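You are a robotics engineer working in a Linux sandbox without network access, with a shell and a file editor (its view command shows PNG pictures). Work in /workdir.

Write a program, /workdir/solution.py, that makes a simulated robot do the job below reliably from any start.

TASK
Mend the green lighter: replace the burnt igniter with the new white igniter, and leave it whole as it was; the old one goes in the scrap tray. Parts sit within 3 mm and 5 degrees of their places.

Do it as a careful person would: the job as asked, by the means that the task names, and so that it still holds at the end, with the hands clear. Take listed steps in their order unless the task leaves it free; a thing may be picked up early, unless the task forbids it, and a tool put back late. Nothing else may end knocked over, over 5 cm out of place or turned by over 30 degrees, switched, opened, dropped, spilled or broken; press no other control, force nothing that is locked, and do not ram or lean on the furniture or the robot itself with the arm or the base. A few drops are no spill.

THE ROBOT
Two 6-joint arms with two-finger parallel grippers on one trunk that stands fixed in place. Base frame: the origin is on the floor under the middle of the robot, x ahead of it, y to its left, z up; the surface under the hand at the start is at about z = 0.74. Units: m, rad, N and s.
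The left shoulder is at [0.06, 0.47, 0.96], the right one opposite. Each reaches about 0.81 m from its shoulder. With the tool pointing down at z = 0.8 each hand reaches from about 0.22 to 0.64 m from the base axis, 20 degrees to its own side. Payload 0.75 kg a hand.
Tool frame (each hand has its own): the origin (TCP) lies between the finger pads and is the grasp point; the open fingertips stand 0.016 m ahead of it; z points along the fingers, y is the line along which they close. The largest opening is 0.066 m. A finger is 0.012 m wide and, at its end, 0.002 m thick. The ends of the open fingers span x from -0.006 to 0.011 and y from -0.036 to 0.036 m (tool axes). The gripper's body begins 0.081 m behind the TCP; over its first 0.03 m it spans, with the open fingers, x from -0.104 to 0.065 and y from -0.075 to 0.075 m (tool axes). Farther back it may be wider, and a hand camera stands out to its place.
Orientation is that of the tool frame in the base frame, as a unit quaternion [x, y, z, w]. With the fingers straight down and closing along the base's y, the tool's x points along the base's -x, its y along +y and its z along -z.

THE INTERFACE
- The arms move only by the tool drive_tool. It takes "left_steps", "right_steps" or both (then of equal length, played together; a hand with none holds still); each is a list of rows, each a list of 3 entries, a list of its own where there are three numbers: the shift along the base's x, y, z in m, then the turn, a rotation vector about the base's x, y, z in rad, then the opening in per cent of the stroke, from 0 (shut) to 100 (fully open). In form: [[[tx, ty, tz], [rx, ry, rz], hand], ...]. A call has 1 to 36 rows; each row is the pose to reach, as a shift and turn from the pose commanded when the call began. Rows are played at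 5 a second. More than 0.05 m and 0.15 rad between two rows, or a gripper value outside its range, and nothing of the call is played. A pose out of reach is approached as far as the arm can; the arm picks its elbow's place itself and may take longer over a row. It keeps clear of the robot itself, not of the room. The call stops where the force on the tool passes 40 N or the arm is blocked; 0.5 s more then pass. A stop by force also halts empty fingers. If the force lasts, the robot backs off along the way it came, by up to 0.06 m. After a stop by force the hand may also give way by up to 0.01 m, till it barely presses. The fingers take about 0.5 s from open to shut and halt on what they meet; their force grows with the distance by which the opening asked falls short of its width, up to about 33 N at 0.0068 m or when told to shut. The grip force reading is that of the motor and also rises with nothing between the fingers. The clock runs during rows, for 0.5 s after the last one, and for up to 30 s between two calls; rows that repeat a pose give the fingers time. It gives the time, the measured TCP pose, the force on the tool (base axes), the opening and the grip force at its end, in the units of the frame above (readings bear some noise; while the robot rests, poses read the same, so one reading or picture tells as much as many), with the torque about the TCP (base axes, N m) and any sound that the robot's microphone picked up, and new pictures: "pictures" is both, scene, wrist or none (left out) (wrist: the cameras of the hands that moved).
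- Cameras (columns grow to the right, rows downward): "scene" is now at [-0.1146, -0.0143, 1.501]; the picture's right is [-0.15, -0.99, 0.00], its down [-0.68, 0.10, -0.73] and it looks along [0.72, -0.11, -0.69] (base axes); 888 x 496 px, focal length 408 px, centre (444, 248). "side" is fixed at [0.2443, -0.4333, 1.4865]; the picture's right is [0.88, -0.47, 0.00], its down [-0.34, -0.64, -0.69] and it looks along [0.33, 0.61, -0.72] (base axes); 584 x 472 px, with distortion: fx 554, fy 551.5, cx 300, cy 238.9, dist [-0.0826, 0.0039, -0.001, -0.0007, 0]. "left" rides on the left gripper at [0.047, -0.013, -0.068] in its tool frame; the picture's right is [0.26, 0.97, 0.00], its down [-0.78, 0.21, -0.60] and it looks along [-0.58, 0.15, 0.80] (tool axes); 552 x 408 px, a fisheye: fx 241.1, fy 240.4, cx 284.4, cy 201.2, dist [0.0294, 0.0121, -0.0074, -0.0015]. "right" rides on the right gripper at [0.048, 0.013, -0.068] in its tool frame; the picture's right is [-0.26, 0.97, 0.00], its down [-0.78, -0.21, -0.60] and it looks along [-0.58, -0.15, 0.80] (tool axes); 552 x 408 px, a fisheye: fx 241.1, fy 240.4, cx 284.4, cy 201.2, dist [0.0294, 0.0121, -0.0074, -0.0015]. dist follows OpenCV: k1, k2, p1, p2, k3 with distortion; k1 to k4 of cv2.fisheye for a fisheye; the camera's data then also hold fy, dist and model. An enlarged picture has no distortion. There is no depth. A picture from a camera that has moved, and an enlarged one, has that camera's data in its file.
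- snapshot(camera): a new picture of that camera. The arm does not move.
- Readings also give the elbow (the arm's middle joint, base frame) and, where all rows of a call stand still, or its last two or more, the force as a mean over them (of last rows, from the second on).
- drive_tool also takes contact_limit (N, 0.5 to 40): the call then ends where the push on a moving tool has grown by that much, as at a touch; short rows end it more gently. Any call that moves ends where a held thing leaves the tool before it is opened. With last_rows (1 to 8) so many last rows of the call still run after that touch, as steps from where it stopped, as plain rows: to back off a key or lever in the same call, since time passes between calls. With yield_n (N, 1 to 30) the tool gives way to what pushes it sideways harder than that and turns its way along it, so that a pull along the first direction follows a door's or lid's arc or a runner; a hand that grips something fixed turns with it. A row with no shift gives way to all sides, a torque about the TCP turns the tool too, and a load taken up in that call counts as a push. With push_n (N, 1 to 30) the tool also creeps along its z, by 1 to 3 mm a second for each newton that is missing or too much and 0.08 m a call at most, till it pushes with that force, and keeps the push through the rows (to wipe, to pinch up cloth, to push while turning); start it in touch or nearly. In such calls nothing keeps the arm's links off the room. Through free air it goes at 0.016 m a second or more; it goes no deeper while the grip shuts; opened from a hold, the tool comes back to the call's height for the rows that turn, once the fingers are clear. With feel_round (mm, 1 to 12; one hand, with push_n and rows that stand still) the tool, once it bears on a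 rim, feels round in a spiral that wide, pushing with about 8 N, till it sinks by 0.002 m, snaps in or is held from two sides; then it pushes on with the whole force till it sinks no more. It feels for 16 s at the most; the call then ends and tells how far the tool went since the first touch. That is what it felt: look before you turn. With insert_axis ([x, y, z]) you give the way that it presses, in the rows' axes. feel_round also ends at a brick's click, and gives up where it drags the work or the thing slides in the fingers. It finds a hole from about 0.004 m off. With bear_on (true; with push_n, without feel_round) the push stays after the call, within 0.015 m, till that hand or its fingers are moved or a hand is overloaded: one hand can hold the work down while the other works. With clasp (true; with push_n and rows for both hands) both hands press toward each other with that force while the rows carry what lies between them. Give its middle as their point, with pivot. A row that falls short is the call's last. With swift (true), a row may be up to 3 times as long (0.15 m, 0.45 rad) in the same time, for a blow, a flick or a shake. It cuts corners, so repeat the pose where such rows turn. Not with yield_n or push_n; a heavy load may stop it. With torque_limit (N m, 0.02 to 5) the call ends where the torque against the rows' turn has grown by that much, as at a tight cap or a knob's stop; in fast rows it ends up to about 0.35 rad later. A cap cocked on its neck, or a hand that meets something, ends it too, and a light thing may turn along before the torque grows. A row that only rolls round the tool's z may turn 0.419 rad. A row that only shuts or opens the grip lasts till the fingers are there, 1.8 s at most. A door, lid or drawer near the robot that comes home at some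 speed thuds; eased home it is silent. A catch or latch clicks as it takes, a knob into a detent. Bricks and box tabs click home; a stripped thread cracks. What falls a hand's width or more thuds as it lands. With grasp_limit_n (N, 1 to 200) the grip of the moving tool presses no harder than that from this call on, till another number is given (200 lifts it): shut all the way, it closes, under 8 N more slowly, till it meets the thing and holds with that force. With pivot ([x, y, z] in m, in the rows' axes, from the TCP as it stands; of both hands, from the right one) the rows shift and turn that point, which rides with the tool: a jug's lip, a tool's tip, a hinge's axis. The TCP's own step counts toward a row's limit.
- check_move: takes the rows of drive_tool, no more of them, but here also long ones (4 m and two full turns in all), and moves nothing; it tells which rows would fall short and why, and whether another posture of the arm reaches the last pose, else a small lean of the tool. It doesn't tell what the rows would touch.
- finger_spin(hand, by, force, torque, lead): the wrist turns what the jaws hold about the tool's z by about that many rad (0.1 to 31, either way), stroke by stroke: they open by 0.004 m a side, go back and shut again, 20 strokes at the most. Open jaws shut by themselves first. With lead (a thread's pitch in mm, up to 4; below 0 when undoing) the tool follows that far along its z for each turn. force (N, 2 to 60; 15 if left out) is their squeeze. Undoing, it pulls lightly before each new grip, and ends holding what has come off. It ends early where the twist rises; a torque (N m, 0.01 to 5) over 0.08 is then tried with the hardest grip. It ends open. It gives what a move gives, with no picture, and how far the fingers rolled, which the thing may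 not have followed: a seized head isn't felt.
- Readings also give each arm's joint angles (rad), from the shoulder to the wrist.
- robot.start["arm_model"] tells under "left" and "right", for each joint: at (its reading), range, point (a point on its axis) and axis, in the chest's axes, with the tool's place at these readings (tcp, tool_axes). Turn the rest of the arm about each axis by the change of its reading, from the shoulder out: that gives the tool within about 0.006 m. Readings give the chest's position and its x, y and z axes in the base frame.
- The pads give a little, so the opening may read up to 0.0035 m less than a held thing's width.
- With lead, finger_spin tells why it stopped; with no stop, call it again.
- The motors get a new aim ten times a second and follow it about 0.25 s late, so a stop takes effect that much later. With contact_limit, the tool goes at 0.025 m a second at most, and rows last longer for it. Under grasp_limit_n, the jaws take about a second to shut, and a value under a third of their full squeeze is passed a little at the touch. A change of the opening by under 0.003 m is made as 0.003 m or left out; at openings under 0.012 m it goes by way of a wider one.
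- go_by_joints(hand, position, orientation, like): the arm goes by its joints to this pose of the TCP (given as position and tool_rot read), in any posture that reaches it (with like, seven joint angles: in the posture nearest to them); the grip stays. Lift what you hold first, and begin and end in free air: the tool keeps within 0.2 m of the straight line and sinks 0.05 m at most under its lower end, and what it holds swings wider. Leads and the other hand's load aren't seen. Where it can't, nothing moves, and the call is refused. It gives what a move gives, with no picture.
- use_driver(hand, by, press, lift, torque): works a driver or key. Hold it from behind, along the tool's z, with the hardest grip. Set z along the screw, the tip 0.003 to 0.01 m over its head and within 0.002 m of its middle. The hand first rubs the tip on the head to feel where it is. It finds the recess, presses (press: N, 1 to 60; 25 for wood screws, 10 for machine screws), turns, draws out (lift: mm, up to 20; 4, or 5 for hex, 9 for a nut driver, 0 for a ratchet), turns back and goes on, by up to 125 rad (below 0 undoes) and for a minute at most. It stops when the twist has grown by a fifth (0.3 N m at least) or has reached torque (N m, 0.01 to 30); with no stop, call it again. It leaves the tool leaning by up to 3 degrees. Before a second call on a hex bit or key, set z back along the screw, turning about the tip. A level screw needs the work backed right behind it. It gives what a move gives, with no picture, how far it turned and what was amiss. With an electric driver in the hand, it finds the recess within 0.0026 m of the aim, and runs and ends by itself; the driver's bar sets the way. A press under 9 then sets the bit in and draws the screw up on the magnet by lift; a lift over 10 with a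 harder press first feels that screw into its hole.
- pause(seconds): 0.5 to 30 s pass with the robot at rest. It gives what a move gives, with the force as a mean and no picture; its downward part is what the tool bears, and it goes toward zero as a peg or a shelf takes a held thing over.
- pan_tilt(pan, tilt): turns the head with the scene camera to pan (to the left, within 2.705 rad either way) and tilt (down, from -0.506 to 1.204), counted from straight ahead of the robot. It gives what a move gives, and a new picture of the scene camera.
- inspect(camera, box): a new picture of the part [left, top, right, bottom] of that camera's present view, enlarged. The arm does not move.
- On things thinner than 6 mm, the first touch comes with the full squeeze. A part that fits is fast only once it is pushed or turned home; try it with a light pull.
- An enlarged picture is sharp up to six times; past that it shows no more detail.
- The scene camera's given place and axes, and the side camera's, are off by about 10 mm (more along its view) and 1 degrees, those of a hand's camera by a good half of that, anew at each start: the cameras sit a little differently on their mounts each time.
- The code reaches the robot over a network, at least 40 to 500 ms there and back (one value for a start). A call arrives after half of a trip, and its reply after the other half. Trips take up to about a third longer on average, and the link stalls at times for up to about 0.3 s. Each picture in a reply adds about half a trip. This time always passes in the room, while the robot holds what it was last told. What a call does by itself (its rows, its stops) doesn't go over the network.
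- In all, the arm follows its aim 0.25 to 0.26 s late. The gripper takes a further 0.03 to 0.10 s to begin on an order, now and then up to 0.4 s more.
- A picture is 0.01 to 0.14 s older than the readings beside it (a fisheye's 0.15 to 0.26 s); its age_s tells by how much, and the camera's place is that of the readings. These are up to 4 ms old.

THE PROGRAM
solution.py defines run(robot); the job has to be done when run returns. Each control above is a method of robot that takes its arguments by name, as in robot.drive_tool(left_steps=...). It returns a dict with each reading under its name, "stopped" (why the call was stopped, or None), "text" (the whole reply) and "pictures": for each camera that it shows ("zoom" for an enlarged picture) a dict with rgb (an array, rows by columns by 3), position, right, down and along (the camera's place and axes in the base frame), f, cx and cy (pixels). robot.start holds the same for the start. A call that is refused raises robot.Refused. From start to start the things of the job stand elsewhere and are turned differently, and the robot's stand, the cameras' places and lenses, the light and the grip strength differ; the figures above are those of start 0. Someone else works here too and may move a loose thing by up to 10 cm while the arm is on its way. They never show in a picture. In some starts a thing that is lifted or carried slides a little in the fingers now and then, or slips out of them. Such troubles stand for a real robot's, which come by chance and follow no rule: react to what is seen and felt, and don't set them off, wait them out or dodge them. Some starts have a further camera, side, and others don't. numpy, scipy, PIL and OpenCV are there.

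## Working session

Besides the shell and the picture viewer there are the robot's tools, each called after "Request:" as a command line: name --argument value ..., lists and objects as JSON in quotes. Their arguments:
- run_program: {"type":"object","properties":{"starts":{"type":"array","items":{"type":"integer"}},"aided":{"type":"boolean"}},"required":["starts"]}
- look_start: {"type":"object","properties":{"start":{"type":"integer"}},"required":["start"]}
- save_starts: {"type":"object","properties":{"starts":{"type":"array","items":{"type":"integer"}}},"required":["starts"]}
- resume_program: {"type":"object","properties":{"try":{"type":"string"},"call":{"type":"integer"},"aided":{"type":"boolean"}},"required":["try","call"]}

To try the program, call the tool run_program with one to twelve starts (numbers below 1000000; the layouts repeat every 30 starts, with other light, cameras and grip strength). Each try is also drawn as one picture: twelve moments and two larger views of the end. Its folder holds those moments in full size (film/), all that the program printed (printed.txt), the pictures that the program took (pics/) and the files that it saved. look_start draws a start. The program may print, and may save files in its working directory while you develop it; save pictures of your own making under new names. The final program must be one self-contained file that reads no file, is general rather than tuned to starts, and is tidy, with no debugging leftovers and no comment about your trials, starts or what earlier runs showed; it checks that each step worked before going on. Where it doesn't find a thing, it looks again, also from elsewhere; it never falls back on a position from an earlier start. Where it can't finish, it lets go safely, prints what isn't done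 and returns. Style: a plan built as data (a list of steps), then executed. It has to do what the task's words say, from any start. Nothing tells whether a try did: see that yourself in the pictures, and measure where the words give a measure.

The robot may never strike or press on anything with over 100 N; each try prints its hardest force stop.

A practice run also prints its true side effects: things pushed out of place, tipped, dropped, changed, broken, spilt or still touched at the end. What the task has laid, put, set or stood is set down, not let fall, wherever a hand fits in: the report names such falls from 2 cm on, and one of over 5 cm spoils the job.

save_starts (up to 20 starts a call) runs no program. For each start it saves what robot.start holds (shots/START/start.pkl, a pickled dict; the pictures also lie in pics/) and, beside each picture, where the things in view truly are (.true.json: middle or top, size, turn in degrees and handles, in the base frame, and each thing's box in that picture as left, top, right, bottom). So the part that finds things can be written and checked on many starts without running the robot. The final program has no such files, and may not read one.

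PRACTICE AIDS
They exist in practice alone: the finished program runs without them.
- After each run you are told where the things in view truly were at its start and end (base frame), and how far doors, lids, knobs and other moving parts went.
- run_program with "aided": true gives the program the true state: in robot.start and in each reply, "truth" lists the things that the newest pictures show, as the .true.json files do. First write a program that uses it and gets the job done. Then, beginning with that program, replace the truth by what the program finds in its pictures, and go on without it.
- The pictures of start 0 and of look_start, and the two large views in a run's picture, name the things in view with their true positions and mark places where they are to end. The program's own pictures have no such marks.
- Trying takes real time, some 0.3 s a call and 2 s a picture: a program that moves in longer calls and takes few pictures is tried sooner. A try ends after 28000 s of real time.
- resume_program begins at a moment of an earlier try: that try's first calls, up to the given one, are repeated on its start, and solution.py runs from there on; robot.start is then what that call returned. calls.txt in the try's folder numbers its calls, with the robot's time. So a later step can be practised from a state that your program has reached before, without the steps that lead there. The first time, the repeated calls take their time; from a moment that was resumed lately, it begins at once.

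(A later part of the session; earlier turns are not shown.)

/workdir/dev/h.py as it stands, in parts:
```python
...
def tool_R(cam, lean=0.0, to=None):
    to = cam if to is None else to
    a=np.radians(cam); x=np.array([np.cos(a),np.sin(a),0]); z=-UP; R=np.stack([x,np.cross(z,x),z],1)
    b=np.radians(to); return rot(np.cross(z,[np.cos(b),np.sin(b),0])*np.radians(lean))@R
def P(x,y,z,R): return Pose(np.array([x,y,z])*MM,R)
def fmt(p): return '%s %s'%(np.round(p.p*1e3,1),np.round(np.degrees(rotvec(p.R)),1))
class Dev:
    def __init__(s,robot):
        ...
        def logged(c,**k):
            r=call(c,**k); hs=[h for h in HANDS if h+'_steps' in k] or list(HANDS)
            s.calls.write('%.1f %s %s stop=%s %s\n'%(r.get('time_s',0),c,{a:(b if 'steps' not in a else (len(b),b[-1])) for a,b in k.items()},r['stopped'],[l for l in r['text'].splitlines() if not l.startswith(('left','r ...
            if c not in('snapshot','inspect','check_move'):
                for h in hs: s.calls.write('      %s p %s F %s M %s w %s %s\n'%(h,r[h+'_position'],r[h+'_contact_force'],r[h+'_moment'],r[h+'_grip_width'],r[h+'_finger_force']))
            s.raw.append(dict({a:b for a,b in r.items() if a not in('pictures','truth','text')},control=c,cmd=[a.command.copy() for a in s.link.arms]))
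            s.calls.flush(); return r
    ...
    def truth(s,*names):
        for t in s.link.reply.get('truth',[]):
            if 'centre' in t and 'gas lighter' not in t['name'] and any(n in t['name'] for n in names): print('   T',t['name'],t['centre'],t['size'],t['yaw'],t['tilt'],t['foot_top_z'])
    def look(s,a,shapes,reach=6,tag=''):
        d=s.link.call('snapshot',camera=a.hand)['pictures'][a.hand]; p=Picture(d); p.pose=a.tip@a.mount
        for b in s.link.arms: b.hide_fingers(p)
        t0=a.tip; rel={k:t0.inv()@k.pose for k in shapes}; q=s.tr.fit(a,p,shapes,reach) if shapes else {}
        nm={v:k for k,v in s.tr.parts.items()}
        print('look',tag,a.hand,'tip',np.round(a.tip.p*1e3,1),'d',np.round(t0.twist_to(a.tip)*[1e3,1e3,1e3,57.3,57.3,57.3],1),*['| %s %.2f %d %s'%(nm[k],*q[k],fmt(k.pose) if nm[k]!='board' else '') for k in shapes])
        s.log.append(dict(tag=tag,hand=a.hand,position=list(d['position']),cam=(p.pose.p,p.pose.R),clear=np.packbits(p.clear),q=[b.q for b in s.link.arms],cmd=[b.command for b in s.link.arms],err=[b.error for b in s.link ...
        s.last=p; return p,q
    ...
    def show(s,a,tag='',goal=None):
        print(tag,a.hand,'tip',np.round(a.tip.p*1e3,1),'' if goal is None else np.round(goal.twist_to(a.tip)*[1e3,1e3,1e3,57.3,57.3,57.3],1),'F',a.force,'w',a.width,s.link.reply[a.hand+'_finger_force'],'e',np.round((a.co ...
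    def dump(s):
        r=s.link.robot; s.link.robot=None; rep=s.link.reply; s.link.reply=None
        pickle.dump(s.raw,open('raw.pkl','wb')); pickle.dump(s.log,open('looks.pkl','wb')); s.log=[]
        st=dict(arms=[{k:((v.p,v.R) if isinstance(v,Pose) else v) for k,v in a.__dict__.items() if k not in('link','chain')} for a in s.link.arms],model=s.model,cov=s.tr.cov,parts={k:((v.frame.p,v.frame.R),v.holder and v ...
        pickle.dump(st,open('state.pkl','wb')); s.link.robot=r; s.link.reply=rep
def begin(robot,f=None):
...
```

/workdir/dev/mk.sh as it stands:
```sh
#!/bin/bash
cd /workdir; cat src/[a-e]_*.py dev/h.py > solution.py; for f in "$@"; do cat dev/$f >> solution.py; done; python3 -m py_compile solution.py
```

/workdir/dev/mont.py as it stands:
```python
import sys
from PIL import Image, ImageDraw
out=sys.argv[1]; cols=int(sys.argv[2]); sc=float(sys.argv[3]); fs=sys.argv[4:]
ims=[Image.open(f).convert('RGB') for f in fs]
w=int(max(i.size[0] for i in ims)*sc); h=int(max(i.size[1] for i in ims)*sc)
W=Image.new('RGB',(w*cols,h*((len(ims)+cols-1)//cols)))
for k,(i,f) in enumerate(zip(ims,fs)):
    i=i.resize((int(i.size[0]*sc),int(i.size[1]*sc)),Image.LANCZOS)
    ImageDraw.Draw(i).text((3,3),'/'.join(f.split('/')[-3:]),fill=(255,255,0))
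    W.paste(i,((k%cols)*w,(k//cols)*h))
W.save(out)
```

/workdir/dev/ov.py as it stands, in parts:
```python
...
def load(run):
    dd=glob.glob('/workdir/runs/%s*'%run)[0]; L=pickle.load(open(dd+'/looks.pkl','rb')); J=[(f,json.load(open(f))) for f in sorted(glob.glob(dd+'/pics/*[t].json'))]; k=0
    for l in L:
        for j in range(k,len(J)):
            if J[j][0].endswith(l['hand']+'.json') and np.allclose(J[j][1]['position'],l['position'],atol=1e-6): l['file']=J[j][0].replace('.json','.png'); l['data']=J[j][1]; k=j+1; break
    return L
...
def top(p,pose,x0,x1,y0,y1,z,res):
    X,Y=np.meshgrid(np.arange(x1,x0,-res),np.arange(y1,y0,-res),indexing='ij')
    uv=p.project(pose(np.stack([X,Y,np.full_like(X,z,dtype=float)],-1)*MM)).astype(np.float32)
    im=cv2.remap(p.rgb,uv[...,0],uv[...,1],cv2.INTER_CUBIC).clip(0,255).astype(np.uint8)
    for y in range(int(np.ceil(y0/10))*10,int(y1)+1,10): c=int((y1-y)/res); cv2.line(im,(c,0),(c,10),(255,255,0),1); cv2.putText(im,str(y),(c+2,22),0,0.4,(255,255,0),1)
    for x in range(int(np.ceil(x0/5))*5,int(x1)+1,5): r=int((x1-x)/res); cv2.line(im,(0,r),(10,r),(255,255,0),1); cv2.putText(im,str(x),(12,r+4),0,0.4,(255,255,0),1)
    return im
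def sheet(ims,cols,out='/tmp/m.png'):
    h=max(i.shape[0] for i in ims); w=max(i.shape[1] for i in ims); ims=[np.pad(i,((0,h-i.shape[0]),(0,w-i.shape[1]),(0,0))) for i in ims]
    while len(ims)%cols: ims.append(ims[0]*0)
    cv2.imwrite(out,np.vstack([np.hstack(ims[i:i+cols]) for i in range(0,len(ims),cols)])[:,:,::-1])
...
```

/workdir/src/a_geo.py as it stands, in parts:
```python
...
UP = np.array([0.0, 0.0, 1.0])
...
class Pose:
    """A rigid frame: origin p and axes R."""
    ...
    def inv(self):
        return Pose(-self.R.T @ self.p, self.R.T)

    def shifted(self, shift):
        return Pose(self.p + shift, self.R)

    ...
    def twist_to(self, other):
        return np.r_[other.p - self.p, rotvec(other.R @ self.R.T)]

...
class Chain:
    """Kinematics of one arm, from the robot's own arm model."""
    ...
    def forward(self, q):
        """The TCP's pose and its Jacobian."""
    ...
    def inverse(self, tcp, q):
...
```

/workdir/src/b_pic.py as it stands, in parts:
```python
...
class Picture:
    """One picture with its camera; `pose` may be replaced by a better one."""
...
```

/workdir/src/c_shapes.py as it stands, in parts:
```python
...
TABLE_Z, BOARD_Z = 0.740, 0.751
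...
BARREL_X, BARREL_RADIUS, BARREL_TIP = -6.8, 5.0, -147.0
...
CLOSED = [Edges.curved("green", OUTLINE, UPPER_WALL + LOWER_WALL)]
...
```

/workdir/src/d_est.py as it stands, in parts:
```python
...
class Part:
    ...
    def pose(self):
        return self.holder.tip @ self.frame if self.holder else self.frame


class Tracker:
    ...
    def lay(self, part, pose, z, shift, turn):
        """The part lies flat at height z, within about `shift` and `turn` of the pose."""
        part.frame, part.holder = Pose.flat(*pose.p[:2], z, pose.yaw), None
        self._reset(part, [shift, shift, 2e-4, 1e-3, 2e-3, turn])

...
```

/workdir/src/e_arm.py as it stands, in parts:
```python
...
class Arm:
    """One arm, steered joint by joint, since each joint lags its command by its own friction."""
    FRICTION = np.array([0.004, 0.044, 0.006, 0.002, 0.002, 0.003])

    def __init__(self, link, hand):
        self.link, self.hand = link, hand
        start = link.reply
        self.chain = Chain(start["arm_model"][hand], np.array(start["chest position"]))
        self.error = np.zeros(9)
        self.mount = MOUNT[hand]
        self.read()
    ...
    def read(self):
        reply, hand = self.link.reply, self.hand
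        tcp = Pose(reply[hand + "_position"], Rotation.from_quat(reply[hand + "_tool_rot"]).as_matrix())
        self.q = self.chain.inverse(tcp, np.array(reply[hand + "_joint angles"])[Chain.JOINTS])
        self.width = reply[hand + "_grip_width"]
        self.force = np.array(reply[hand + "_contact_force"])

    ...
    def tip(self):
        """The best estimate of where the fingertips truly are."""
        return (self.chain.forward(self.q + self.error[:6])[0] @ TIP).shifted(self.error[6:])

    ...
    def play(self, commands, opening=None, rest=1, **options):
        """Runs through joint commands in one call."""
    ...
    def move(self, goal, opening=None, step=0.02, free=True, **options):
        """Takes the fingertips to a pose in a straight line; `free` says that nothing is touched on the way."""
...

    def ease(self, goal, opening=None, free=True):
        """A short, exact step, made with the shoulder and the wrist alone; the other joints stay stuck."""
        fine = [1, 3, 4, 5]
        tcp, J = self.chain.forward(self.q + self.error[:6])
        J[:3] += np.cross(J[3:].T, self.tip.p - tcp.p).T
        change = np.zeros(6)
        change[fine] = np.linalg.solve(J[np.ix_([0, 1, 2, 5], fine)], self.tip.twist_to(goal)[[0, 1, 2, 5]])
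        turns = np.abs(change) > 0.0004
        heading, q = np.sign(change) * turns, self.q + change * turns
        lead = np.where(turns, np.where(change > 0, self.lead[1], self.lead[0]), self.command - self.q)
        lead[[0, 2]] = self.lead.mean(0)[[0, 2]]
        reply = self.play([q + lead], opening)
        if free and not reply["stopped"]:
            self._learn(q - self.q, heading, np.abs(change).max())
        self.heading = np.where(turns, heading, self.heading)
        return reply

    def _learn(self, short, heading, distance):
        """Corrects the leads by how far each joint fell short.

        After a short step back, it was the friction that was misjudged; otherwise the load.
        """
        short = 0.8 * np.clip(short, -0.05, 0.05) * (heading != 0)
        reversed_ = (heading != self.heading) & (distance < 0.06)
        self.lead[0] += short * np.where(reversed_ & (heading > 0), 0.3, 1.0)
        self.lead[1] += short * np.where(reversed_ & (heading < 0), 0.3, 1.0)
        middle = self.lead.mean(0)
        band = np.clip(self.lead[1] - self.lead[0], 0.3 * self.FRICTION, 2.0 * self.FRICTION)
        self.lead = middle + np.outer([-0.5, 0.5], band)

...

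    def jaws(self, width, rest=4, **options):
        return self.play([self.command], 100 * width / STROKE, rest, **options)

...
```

```bash
cd /workdir && cat > /tmp/a.py <<'E'
exec(open('dev/ov.py').read())
raw=pickle.load(open('runs/034_start0/raw.pkl','rb')); st=pickle.load(open('runs/034_start0/state.pkl','rb'))
ch=Chain(st['model']['left'],np.array([0.0002,-0.0001,0.9601]))
E=[];T=[]
for i,r in enumerate(raw[:-1]):
    q=np.array(r['left_joint angles'])[Chain.JOINTS]; c=raw[i+1]['cmd'][0]
    J=ch.forward(q)[1]; tau=J.T@np.r_[r['left_contact_force'],r['left_moment']]
    E.append(c-q); T.append(tau)
    if i<12: print(np.round((c-q)*1e3),tau)
E=np.array(E)[4:];T=np.array(T)[4:]
for j in range(6):
    k=np.polyfit(E[:,j],T[:,j],1); print(j,k,-k[1]/k[0],np.std(T[:,j]-np.polyval(k,E[:,j])),np.std(T[:,j]))
E
python3 /tmp/a.py; cat runs/023_start0/printed.txt | cut -c1-220;  cat runs/015_start0/printed.txt | grep -A1 pull | cut -c1-220
```

```text
[ -7. -19.  30.  23. -23. -19.] [ 0.8316  1.0611  2.1231  0.1261  2.7604 -0.0335]
[-11. -28.   7.  27.   0. -26.] [-0.6376  0.0893 -2.9782  0.2156 -2.3838 -0.0494]
[ -7.   8. -12.  34. -10. -30.] [ 0.5309  0.6926  3.3269 -0.2299  2.423   0.0289]
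[-11. -15.   6.  66. -10. -72.] [-0.3142  0.4703 -2.6424  0.2165 -1.3103 -0.0569]
[ -7.  10. -15.  41.  -3. -38.] [ 0.7077  0.5506  3.4467 -0.2321  2.0168  0.0131]
[ -6.   6.  -7.  45. -13. -46.] [ 0.6072 -0.6048  1.1175  0.0114  1.114  -0.0154]
[ -6.   6.  -7.  43.  -9. -46.] [ 0.266  -0.9749  0.5593 -0.0029  0.8086 -0.014 ]
[ -6.   9.  -7.  41.  -8. -45.] [ 0.2004 -0.7118  0.2883 -0.0129  0.5445 -0.0123]
[ -6.  11.  -7.  40.  -3. -39.] [-0.355  -1.082   0.0207 -0.1093  0.4097 -0.0258]
[ -6.  11.  -7.  34.  -5. -38.] [ 0.4428 -1.2429  0.4993  0.0328  0.6046  0.0019]
[ -6.   9.  -7.  43.  -5. -45.] [ 0.3252  0.443   2.2706 -0.1365  1.262   0.0395]
[ -6.   9.  -5.  37.  -7. -39.] [ 0.6884 -0.6257  1.3069 -0.048   0.9623 -0.0528]
0 [20.7152  0.2427] -0.01171714833387819 0.3883886954711088 0.3894012723445895
1 [-4.7247 -0.4713] -0.09975184707827947 0.6495254461270363 0.6498454668229505
2 [-227.6733   -0.3296] -0.0014476150995185494 1.1371451716352448 1.3786268541003737
3 [-6.5973  0.268 ] 0.040622372530042944 0.13349758053413913 0.1354462909438968
4 [-66.225   -0.4389] -0.006627793672660581 0.6845517204044137 0.7252548896452585
5 [-1.0508 -0.049 ] -0.046628295053924705 0.029189593075031526 0.029457760449054515
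look  right tip [350.1 -90.2 780.3] d [-0.  -0.3 -0.1 -0.  -0.   0. ] | lighter 0.86 49 [359.6 -42.9 740. ] [-0.   0.  -1.4]
   T nose collar [0.354, -0.169, 0.752] [0.024, 0.024, 0.026] 1.0 90 [0.74, 0.764]
   T green lighter [0.361, -0.046, 0.749] [0.294, 0.054, 0.018] -90.0 0 [0.74, 0.758]
   T gas lighter board [0.555, 0.12, 0.745] [0.64, 0.26, 0.011] -90.0 0 [0.74, 0.751]
   T gas lighter leaflet [0.807, 0.122, 0.873] [0.42, 0.193, 0.265] -88.0 0 [0.74, 1.005]
grip right tip [352.  -87.3 745.7]  F [ 0.2 -1.6  6.2] w 0.0097 33.5 e [ -8.  31. -15.  81.   5. -90.]  []
press right tip [351.6 -86.8 744.1]  F [-3.7 -6.9 24.9] w 0.0097 33.2 e [ -8.  76. -15.  65.   7. -78.]  []
look  left tip [361.2 -20.7 777.5] d [-0.5  0.1 -2.1  0.1  0.  -0. ] | lighter 0.89 164 [360.6 -41.3 740.1] [ 0.   0.  -1.6]
   T green lighter [0.361, -0.046, 0.75] [0.294, 0.054, 0.018] -92.0 2 [0.735, 0.764]
   T gas lighter board [0.555, 0.12, 0.745] [0.64, 0.26, 0.011] -90.0 0 [0.74, 0.751]
grip left tip [364.2 -19.6 757.6]  F [-0.4  2.1  8.3] w 0.05 33.1 e [ -9.   6.  -6.  48. -16. -47.]  []
pull 1 left tip [364.5 -19.4 758. ]  F [ 3.4 -3.5 -8.5] w 0.05 32.9 e [ -8. -42.  -8.  43. -14. -39.]  []
       R [352.3 -86.7 744. ] [-3.6 -6.4 26. ]
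pull 2 left tip [364.6 -19.3 758. ]  F [  3.1  -6.  -14. ] w 0.05 32.9 e [ -9. -50.  -8.  50. -14. -44.]  []
       R [352.3 -86.4 744. ] [-3.1 -6.  25.9]
pull 3 left tip [364.6 -19.2 758.1]  F [  5.7  -6.7 -15.5] w 0.05 32.5 e [-10. -59.  -8.  54. -13. -48.]  []
       R [352.3 -86.3 744. ] [-2.9 -5.5 25.3]
pull 4 left tip [368.2 -24.4 776.2]  F [-0.6  1.1 -4.6] w 0.05 32.6 e [ -9. -37.  -7.  47. -15. -44.]  ['heard: pop']
       R [352.4 -86.3 743.9] [-1.9 -4.5 23.8]
pull 5 left tip [370.3 -26.9 782.7]  F [ 2.8 -3.9 -5.2] w 0.05 33.0 e [-10. -36.  -6.  49.  -9. -48.]  []
       R [352.5 -86.2 743.7] [-3.3 -5.6 24.6]
look  left tip [370.3 -26.9 782.7] d [0. 0. 0. 0. 0. 0.]
look  right tip [352.5 -86.2 743.7] d [0. 0. 0. 0. 0. 0.]
   T red trigger [0.366, -0.02, 0.755] [0.047, 0.031, 0.015] -92.0 2 [0.747, 0.763]
   T green case cover [0.369, 0.003, 0.786] [0.182, 0.054, 0.013] -92.0 2 [0.778, 0.794]
   T green lighter [0.362, -0.045, 0.75] [0.294, 0.054, 0.018] -92.0 2 [0.735, 0.764]
pull right tip [349.7 -77.4 747.4]  F [ 6.5 14.8 -9.7] w 0.0235 32.8 e [-28. -16. -10.  59.  11. -77.]  []
 left tip [356.4   5.2 750. ]  F [-3.3 -1.9  3.6] w 0.0485 33.0 e [-16.  11.  -2.  38.  -8. -58.]  []
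pull right tip [347.1 -80.6 749.8]  F [  7.1  17.5 -11.1] w 0.0235 33.1 e [ -30.  -16.    0.   85.    4. -115.]  []
 left tip [354.2   1.8 751.2]  F [-5.3 -4.9  4.2] w 0.0485 32.9 e [-23.  11.   4.  39. -10. -60.]  []
pull right tip [344.8 -83.7 752.2]  F [  8.2  19.6 -12.9] w 0.0235 32.8 e [ -30.  -15.   -1.   78.    8. -107.]  []
 left tip [352.3  -0.9 752.4]  F [-3.3 -6.8  5.9] w 0.0485 33.0 e [-28.  11.   7.  35. -10. -60.]  []
pull right tip [348.  -95.5 753. ]  F [ 8.3  8.3 -9.3] w 0.0235 32.7 e [ -12.  -14.   -7.  100.    5. -109.]  ['heard: pop']
 left tip [357.9   4.4 751. ]  F [-0.8 -1.6  5.5] w 0.0485 33.2 e [-16.  10.   7.  49. -14. -52.]  []
pull right tip [ 348.5 -106.5  752.7]  F [ 6.7  8.3 -9.6] w 0.0235 32.7 e [ -14.  -16.   -7.   92.    0. -102.]  []
 left tip [358.9   5.1 750.5]  F [-1.3 -1.3  6. ] w 0.0485 32.8 e [-13.   8.   9.  45. -17. -49.]  []
```

```bash
cd /workdir && python3 - <<'E'
s=open('src/e_arm.py').read()
a=s.index('    def ease'); b=s.index('    def _learn')
s=s[:a]+s[b:]
s=s.replace('''        self.q = self.chain.inverse(tcp, np.array(reply[hand + "_joint angles"])[Chain.JOINTS])
''','''        q = np.array(reply[hand + "_joint angles"])[Chain.JOINTS]
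        here, J = self.chain.forward(q)
        weight = np.array([80, 80, 80, 0.3, 0.3, 0.3])
        self.q = q + np.linalg.solve(J.T * weight @ J + np.eye(6), J.T * weight @ here.twist_to(tcp))
''')
s=s.replace('''    def jaws(self''','''    def torques(self, force):
        """The offset of the command with which the three big joints push this force."""
        return self.chain.forward(self.q)[1][:3].T @ force * self.COMPLIANCE

    def jaws(self''')
s=s.replace('''    FRICTION =''','''    COMPLIANCE = np.array([1 / 150, 1 / 200, 1 / 200, 0, 0, 0])
    FRICTION =''')
open('src/e_arm.py','w').write(s)
E
cat > dev/f14.py <<'E'
def descend(a,g,zs,**k):
    for z in zs: a.move(g(z),**k)
def rel(d,p): return fmt(d.lighter.pose.inv()@p)
def run(robot):
    d=begin(robot,'032_start0'); L,R,tr=d.L,d.R,d.tr
    RL=tool_R(-90,0); RR=tool_R(90,24)
    g=lambda z:d.lighter.pose@P(-2,60,z,RL)
    L.move(g(60),opening=25); L.move(g(45)); descend(L,g,(33,29)); L.move(g(26),free=False); c0=L.command; print(rel(d,L.tip))
    for F in (4,8,12,16,20,24):
        L.play([c0+L.torques(-UP*F)]); print(F,rel(d,L.tip),L.force,np.round((L.command-L.q)*1e3),d.link.reply['stopped'],d.link.heard); d.truth('green case')
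        if d.link.heard: break
    L.play([c0]); L.move(g(60),free=False); d.truth('green')
    d.dump()
E
dev/mk.sh f14.py
```

```text
(no output)
```

Request:
resume_program --try "032_start0" --call 347 --aided true

```text
start 0: the program ran to its end; ended at 357 s after 8 calls; force stops 0; side effects: gl shell was pushed out of place; picture: runs/035_start0/film.png
truly, at the start (base frame, m): white igniter middle [0.485, 0.285, 0.757], turned -90.0 degrees; red trigger middle [0.574, 0.172, 0.764], turned -90.0 degrees; green case cover middle [0.572, 0.202, 0.771], turned -90.0 degrees; nose collar middle [0.565, 0.116, 0.764], turned 88.0 degrees; scrap tray top [0.485, -0.135, 0.755], turned -90.0 degrees; scrap tray middle [0.485, -0.135, 0.762], turned -90.0 degrees; green lighter middle [0.572, 0.146, 0.76], turned -90.0 degrees; gas lighter board middle [0.555, 0.12, 0.745], turned -90.0 degrees
truly, at the end (base frame, m): red trigger middle [0.362, -0.029, 0.753], turned -92.0 degrees; green case cover middle [0.361, 0.001, 0.76], turned -92.0 degrees; nose collar middle [0.349, -0.166, 0.752], turned 0.0 degrees; burnt igniter middle [0.487, -0.136, 0.761], turned -90.0 degrees; scrap tray top [0.485, -0.135, 0.755], turned -90.0 degrees; green lighter middle [0.359, -0.055, 0.749], turned -92.0 degrees; scrap tray middle [0.485, -0.135, 0.762], turned -90.0 degrees; gas lighter board middle [0.555, 0.12, 0.745], turned -90.0 degrees
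[-3.3 61.2 25.9] [ 127.5 -126.9   -0.8]
4 [-3.  60.8 24.2] [-127.2  127.1    0.3] [ 2.8 -5.1  9.6] [ -3.   6.  13.  19. -22. -11.] None ['heard: snap']
   T green case cover [0.361, 0.001, 0.76] [0.182, 0.054, 0.013] -92.0 0 [0.753, 0.766]
   T green case cover [0.361, 0.001, 0.76] [0.182, 0.054, 0.013] -92.0 0 [0.753, 0.766]
   T green lighter [0.359, -0.055, 0.749] [0.294, 0.054, 0.018] -92.0 0 [0.74, 0.758]
```

```bash
cd /workdir && cat > dev/f15.py <<'E'
def descend(a,g,zs,**k):
    for z in zs: a.move(g(z),**k)
def rel(d,p): return np.round(d.lighter.pose.inv()(p.p)*1e3,1)
def run(robot):
    d=begin(robot,'035_start0'); L,R,tr=d.L,d.R,d.tr
    RL=tool_R(-90,24); RR=tool_R(90,24); S={d.lighter:CLOSED}
    g=lambda z:d.lighter.pose@P(-0.6,52,z,RL); c=lambda y:(lambda z:d.lighter.pose@P(BARREL_X,y,z,RR))
    L.move(g(50),opening=100); tr.lay(d.lighter,d.lighter.pose,TABLE_Z,0.003,0.02); d.look(L,S); descend(L,g,(25,13,8)); L.jaws(0); 
    R.move(c(-112)(60),opening=62); tr.lay(d.lighter,d.lighter.pose,TABLE_Z,0.003,0.02); d.look(R,S); d.look(L,S); descend(R,c(-112),(30,14,8)); d.look(R,S); R.jaws(0); d.show(R,'grip'); d.truth('collar','green l')
    for y in (-80,-55,-48,-42,-36,-32):
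        R.move(c(y)(9),free=y<-50); print(y,rel(d,R.tip),R.force,rel(d,L.tip),L.force,d.link.heard); d.truth('collar','green l')
    d.look(R,S)
    cr,cl=R.command,L.command; ax=d.lighter.pose.R[:,1]
    for F in (4,8,12,16,20,25):
        if d.link.heard: break
        L.play([cl-L.torques(ax*F)]); R.play([cr+R.torques(ax*F)]); print(F,rel(d,R.tip),R.force,rel(d,L.tip),L.force,d.link.reply['stopped'],d.link.heard); d.truth('collar','green l')
    R.play([cr]); L.play([cl]); R.jaws(0.04); R.move(R.tip.shifted([0,0,0.04])); d.look(R,S); d.truth('collar','green l')
    d.dump()
E
dev/mk.sh f15.py
```

```text
(no output)
```

Request:
resume_program --try "035_start0" --call 355 --aided true

```text
start 0: the program ran to its end; ended at 387 s after 30 calls; force stops 0; side effects: gl shell was pushed out of place; gl shell is still touched; gl cover is still touched; picture: runs/036_start0/film.png
truly, at the start (base frame, m): white igniter middle [0.485, 0.285, 0.757], turned -90.0 degrees; red trigger middle [0.574, 0.172, 0.764], turned -90.0 degrees; green case cover middle [0.572, 0.202, 0.771], turned -90.0 degrees; nose collar middle [0.565, 0.116, 0.764], turned 88.0 degrees; scrap tray top [0.485, -0.135, 0.755], turned -90.0 degrees; scrap tray middle [0.485, -0.135, 0.762], turned -90.0 degrees; green lighter middle [0.572, 0.146, 0.76], turned -90.0 degrees; gas lighter board middle [0.555, 0.12, 0.745], turned -90.0 degrees
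truly, at the end (base frame, m): red trigger middle [0.361, -0.032, 0.754], turned -92.0 degrees; green case cover middle [0.361, -0.001, 0.76], turned -94.0 degrees; nose collar middle [0.349, -0.087, 0.753], turned -2.0 degrees; burnt igniter middle [0.487, -0.136, 0.761], turned -90.0 degrees; green lighter middle [0.358, -0.057, 0.749], turned -94.0 degrees; scrap tray middle [0.485, -0.135, 0.762], turned -90.0 degrees; gas lighter board middle [0.555, 0.12, 0.745], turned -90.0 degrees
 [0.357, -0.057, 0.749] [0.294, 0.054, 0.018] -93.0 0 [0.74, 0.758]
-80 [ -7.2 -81.3   7.7] [-6.8 -6.8  3.6] [-0.4 52.6  6.5] [-2.5  2.6  3. ] []
   T nose collar [0.346, -0.134, 0.752] [0.024, 0.024, 0.026] 49.0 90 [0.74, 0.765]
   T green lighter [0.357, -0.057, 0.749] [0.294, 0.054, 0.018] -93.0 0 [0.74, 0.758]
-55 [ -8.7 -55.5   8.5] [-3.5 -4.7  4.8] [-0.3 52.5  6.5] [-3.3  5.6  2.7] []
   T nose collar [0.346, -0.109, 0.753] [0.024, 0.024, 0.026] 89.0 90 [0.741, 0.765]
   T green lighter [0.357, -0.057, 0.749] [0.294, 0.054, 0.018] -93.0 0 [0.74, 0.758]
-48 [ -6.7 -48.7   7.6] [-6.  -6.1  3.7] [-0.3 52.4  6.5] [-3.4  4.4  2.4] []
   T nose collar [0.348, -0.102, 0.752] [0.024, 0.024, 0.026] 4.0 90 [0.74, 0.765]
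   T green lighter [0.357, -0.057, 0.749] [0.294, 0.054, 0.018] -93.0 0 [0.74, 0.758]
-42 [ -6.  -43.3   8.1] [-3.7 -5.4  4.4] [ 1.4 53.4  6.7] [-4.7  5.8  3.6] []
   T nose collar [0.349, -0.097, 0.753] [0.024, 0.024, 0.026] 33.0 90 [0.74, 0.765]
   T green lighter [0.359, -0.056, 0.749] [0.294, 0.054, 0.018] -93.0 0 [0.74, 0.758]
-36 [ -5.9 -37.7   8.1] [-5.9 -8.8  5.6] [ 1.4 53.3  6.7] [-1.7  6.   3.5] []
   T nose collar [0.349, -0.091, 0.753] [0.024, 0.024, 0.026] 26.0 90 [0.74, 0.765]
   T green lighter [0.358, -0.056, 0.749] [0.294, 0.054, 0.018] -93.0 0 [0.74, 0.758]
-32 [ -4.3 -35.9   8. ] [ -7.3 -15.2   9. ] [ 2.6 54.4  6.5] [-3.2  7.7  4.3] []
   T nose collar [0.351, -0.089, 0.753] [0.024, 0.024, 0.026] 11.0 90 [0.741, 0.765]
   T green lighter [0.36, -0.055, 0.749] [0.294, 0.054, 0.018] -93.0 0 [0.74, 0.758]
look  right tip [349.  -90.9 747.5] d [-1.2 -0.3 -0.5 -0.1  0.1  0.1] | lighter 0.10 5 [356.7 -55.  740. ] [-0.   0.  -3.3]
4 [ -6.9 -33.5   7.7] [ -7.1 -12.5   4.8] [ 2.3 53.9  6.8] [-6.  13.8  3.3] None []
   T nose collar [0.35, -0.086, 0.753] [0.024, 0.024, 0.026] 1.0 90 [0.741, 0.765]
   T green lighter [0.359, -0.056, 0.749] [0.294, 0.054, 0.018] -94.0 0 [0.74, 0.759]
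8 [ -7.3 -31.9   8. ] [ -5.2 -15.2   5.5] [ 2.5 53.9  6.8] [-1.9 15.2  3.8] None ['heard: snap']
   T nose collar [0.349, -0.085, 0.753] [0.024, 0.024, 0.026] 11.0 90 [0.741, 0.765]
   T green lighter [0.359, -0.056, 0.749] [0.294, 0.054, 0.018] -94.0 0 [0.74, 0.759]
look  right tip [347.7 -83.4 788.2] d [ 0.  -0.   0.1 -0.  -0.1  0.2] | lighter 0.83 53 [356.5 -55.  740. ] [-0.   0.  -3.4]
   T nose collar [0.349, -0.087, 0.753] [0.024, 0.024, 0.026] -2.0 90 [0.741, 0.765]
   T green lighter [0.358, -0.057, 0.749] [0.294, 0.054, 0.018] -94.0 0 [0.74, 0.758]
```

```bash
cd /workdir && python3 dev/mont.py /tmp/m.png 3 1.1 $(ls runs/036_start0/pics/*t.png | tail -6)
```

```text
(no output)
```

View /tmp/m.png

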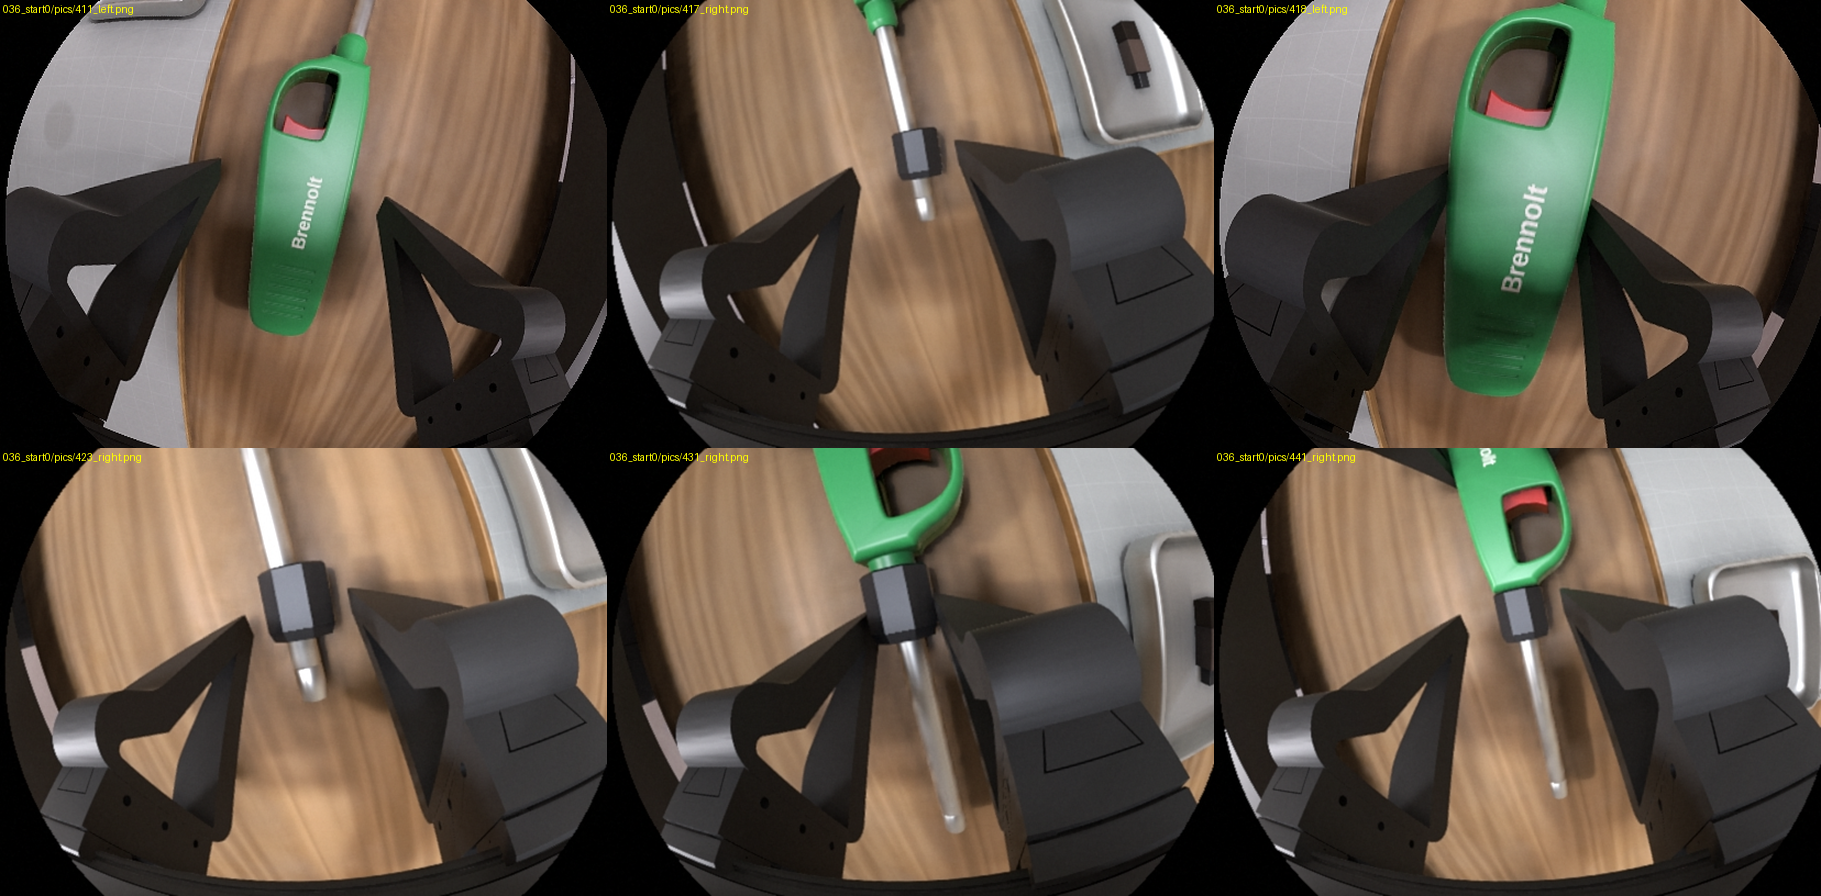

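```bash
cd /workdir && cat > /tmp/a.py <<'E'
exec(open('dev/ov.py').read())
ims=[]
for k in range(20):
    s=pickle.load(open('shots/%d/start.pkl'%k,'rb')); p=Picture(s['pictures']['scene'])
    im=top(p,Pose((0,0,0)),380,730,-260,480,755,1.6); cv2.putText(im,str(k),(200,215),0,0.7,(255,0,0),2); ims.append(im)
sheet(ims,4)
E
python3 /tmp/a.py; cp /tmp/m.png /tmp/m1.png; python3 dev/mont.py /tmp/m.png 5 0.68 $(for k in $(seq 0 19); do echo shots/$k/pics/000_right.png; done)
```

```text
(no output)
```

View /tmp/m1.png

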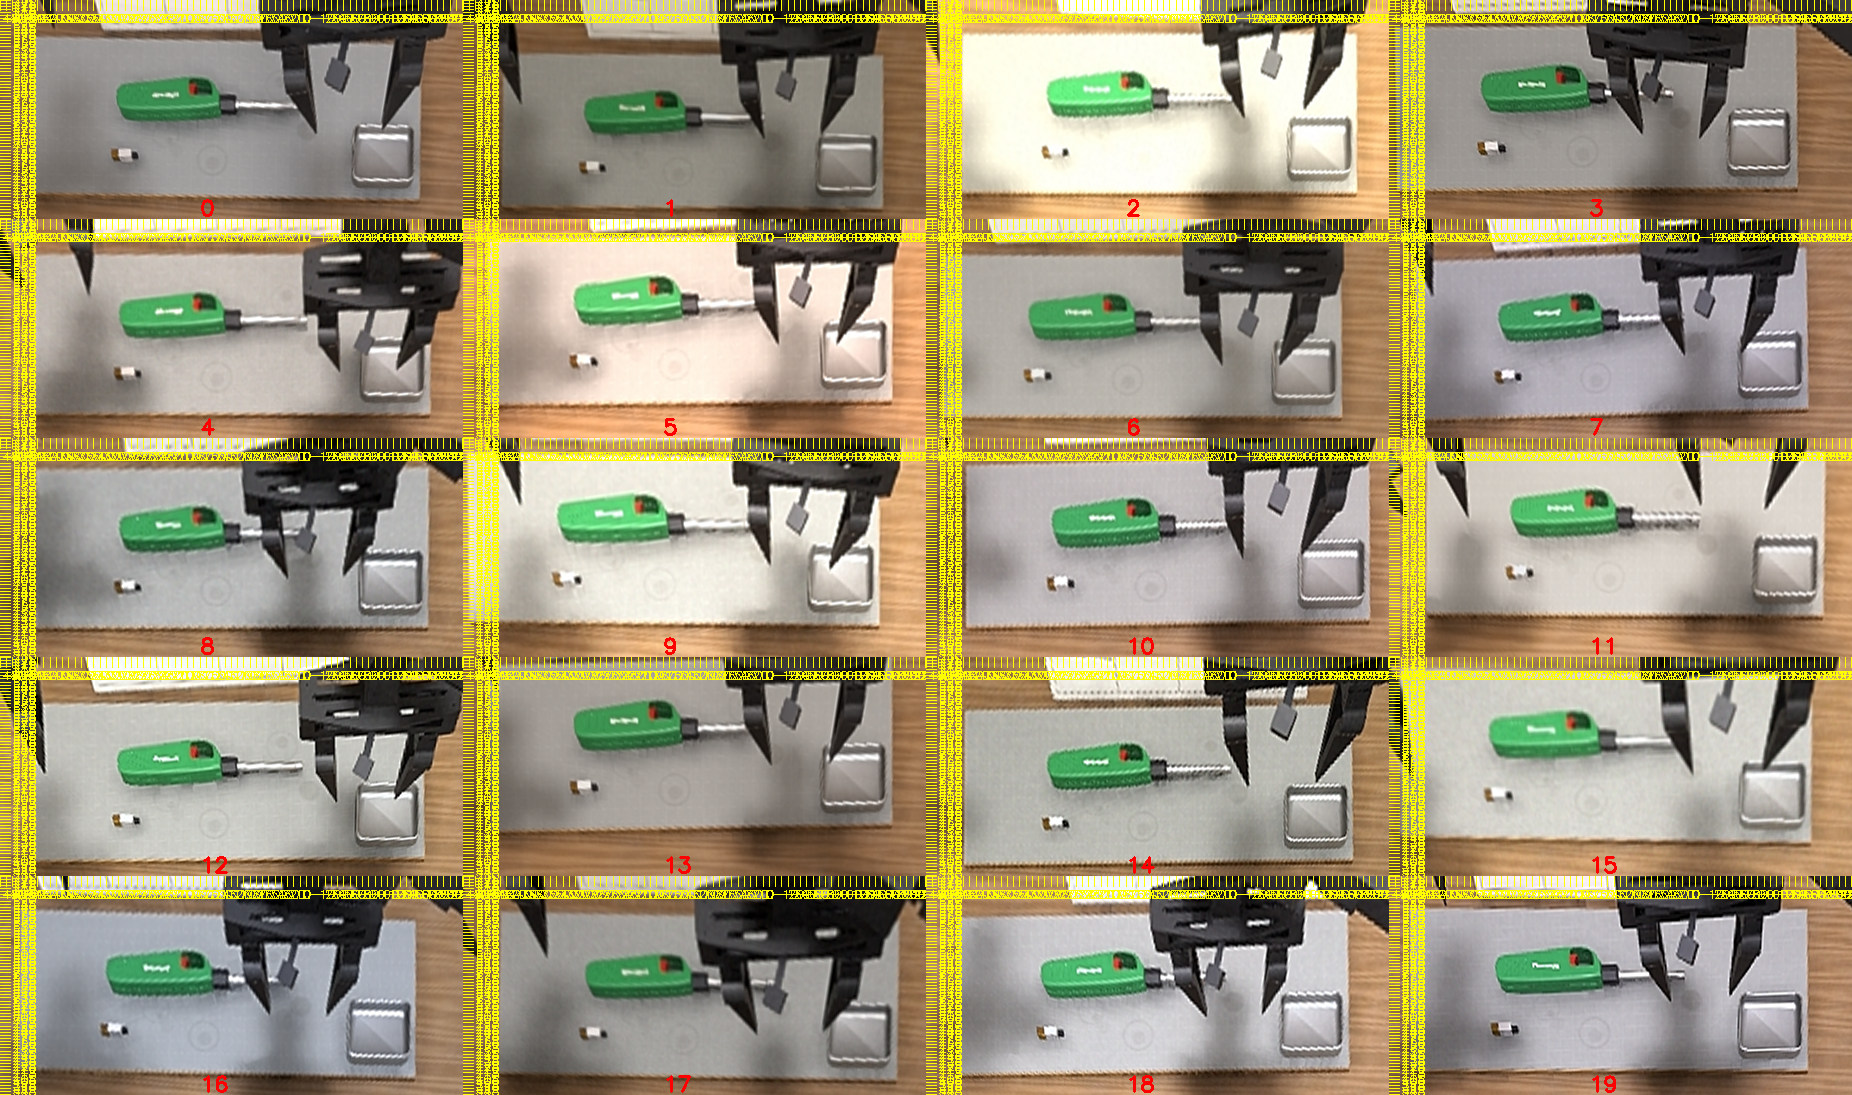

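View /tmp/m.png

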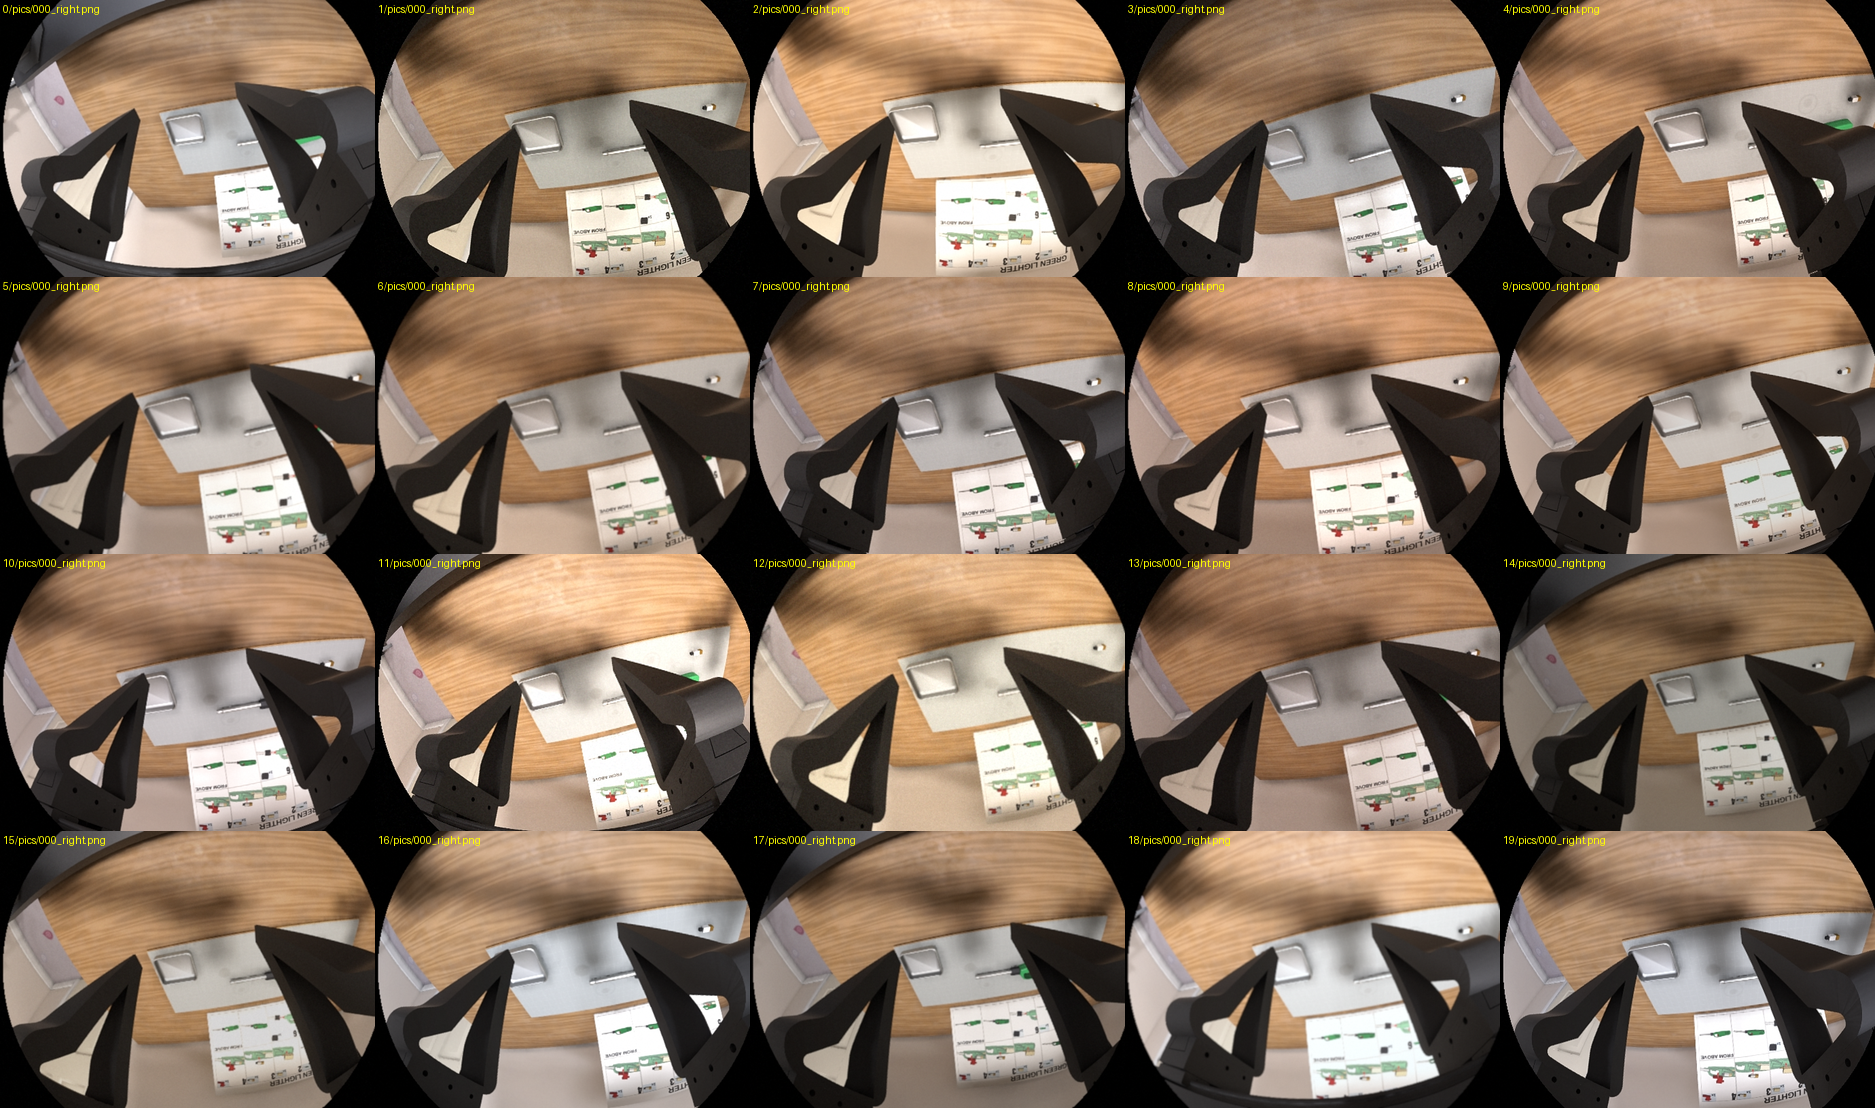

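```bash
cd /workdir && cat > dev/f16.py <<'E'
def run(robot):
    d=begin(robot); L,R,tr=d.L,d.R,d.tr
    for a,Rm,rest in ((L,tool_R(-90,24),P(330,360,920,tool_R(-90,24))),(R,tool_R(90,24),P(330,-300,920,tool_R(90,24)))):
        a.move(P(*(a.tip.p*1e3),tool_R(-90 if a is L else 90,0))); a.move(rest)
    for a,Rm,rest in ((L,tool_R(-90,24),P(330,360,920,tool_R(-90,24))),(R,tool_R(90,24),P(330,-300,920,tool_R(90,24)))):
        for name,off in (('A',(0,0,12)),('B',(5,0,12)),('C',(4,4*(1 if a is L else -1),14)),('D',(8,0,8))):
            out=[]
            a.move(P(420,20*(1 if a is L else -1),830,Rm))
            g=lambda o:P(366+o[0],10+o[1],790+o[2],Rm)
            for k in range(4):
                a.move(g(off)); a.move(g((0,0,0))); m=a.tip.p-g((0,0,0)).p; a.move(g((0,0,-3)),free=False); m2=a.tip.p-g((0,0,-3)).p
                out.append('%5.1f %4.1f %4.1f >%4.1f %4.1f %4.1f |'%(*(m*1e3),*(m2*1e3)))
            print(a.hand[0],name,*out)
        a.move(rest)
    d.dump()
E
dev/mk.sh f16.py; python3 - <<'E'
import pickle,numpy as np
for k in range(20):
    s=pickle.load(open('/workdir/shots/%d/start.pkl'%k,'rb')); o=[]
    for h in('left','right'):
        p=s['pictures'][h]; im=np.asarray(p['rgb']).astype(int).sum(2); v,u=np.indices(im.shape); r=np.hypot(u-p['cx'],v-p['cy']); r2=np.hypot(u-276,v-204)
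        o.append((im.shape,p['f'],p['cx'],p['cy'],round(np.percentile(r[im>120],99.98)),round(np.percentile(r2[im>120],99.98))))
    print(k,o,s['pictures']['scene']['f'],s['pictures']['scene'].get('dist'),s['pictures']['scene']['rgb'].shape)
E
```

```text
0 [((408, 552), 241.1, 284.4, 201.2, 280, 288), ((408, 552), 241.1, 284.4, 201.2, 281, 289)] 408.0 None (496, 888, 3)
1 [((408, 552), 241.1, 284.4, 201.2, 281, 289), ((408, 552), 241.1, 284.4, 201.2, 280, 288)] 367.0 None (496, 888, 3)
2 [((408, 552), 241.1, 284.4, 201.2, 281, 288), ((408, 552), 241.1, 284.4, 201.2, 281, 289)] 341.9 None (496, 888, 3)
3 [((408, 552), 241.1, 284.4, 201.2, 280, 288), ((408, 552), 241.1, 284.4, 201.2, 281, 289)] 376.5 None (496, 888, 3)
4 [((408, 552), 241.1, 284.4, 201.2, 280, 288), ((408, 552), 241.1, 284.4, 201.2, 281, 289)] 377.2 None (496, 888, 3)
5 [((408, 552), 241.1, 284.4, 201.2, 281, 289), ((408, 552), 241.1, 284.4, 201.2, 281, 290)] 325.3 None (496, 888, 3)
6 [((408, 552), 241.1, 284.4, 201.2, 281, 288), ((408, 552), 241.1, 284.4, 201.2, 281, 290)] 402.3 None (496, 888, 3)
7 [((408, 552), 241.1, 284.4, 201.2, 281, 288), ((408, 552), 241.1, 284.4, 201.2, 281, 289)] 336.7 None (496, 888, 3)
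8 [((408, 552), 241.1, 284.4, 201.2, 281, 288), ((408, 552), 241.1, 284.4, 201.2, 281, 289)] 300.4 None (496, 888, 3)
9 [((408, 552), 241.1, 284.4, 201.2, 281, 289), ((408, 552), 241.1, 284.4, 201.2, 281, 289)] 308.9 None (496, 888, 3)
10 [((408, 552), 241.1, 284.4, 201.2, 281, 288), ((408, 552), 241.1, 284.4, 201.2, 281, 289)] 331.5 None (496, 888, 3)
11 [((408, 552), 241.1, 284.4, 201.2, 280, 288), ((408, 552), 241.1, 284.4, 201.2, 280, 289)] 299.4 None (496, 888, 3)
12 [((408, 552), 241.1, 284.4, 201.2, 281, 288), ((408, 552), 241.1, 284.4, 201.2, 281, 290)] 379.2 None (496, 888, 3)
13 [((408, 552), 241.1, 284.4, 201.2, 280, 288), ((408, 552), 241.1, 284.4, 201.2, 281, 289)] 380.5 None (496, 888, 3)
14 [((408, 552), 241.1, 284.4, 201.2, 280, 288), ((408, 552), 241.1, 284.4, 201.2, 281, 289)] 343.7 None (496, 888, 3)
15 [((408, 552), 241.1, 284.4, 201.2, 282, 289), ((408, 552), 241.1, 284.4, 201.2, 281, 289)] 338.7 None (496, 888, 3)
16 [((408, 552), 241.1, 284.4, 201.2, 281, 288), ((408, 552), 241.1, 284.4, 201.2, 281, 289)] 301.9 None (496, 888, 3)
17 [((408, 552), 241.1, 284.4, 201.2, 281, 288), ((408, 552), 241.1, 284.4, 201.2, 281, 289)] 333.6 None (496, 888, 3)
18 [((408, 552), 241.1, 284.4, 201.2, 281, 288), ((408, 552), 241.1, 284.4, 201.2, 282, 290)] 348.7 None (496, 888, 3)
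19 [((408, 552), 241.1, 284.4, 201.2, 281, 288), ((408, 552), 241.1, 284.4, 201.2, 280, 289)] 392.3 None (496, 888, 3)
```

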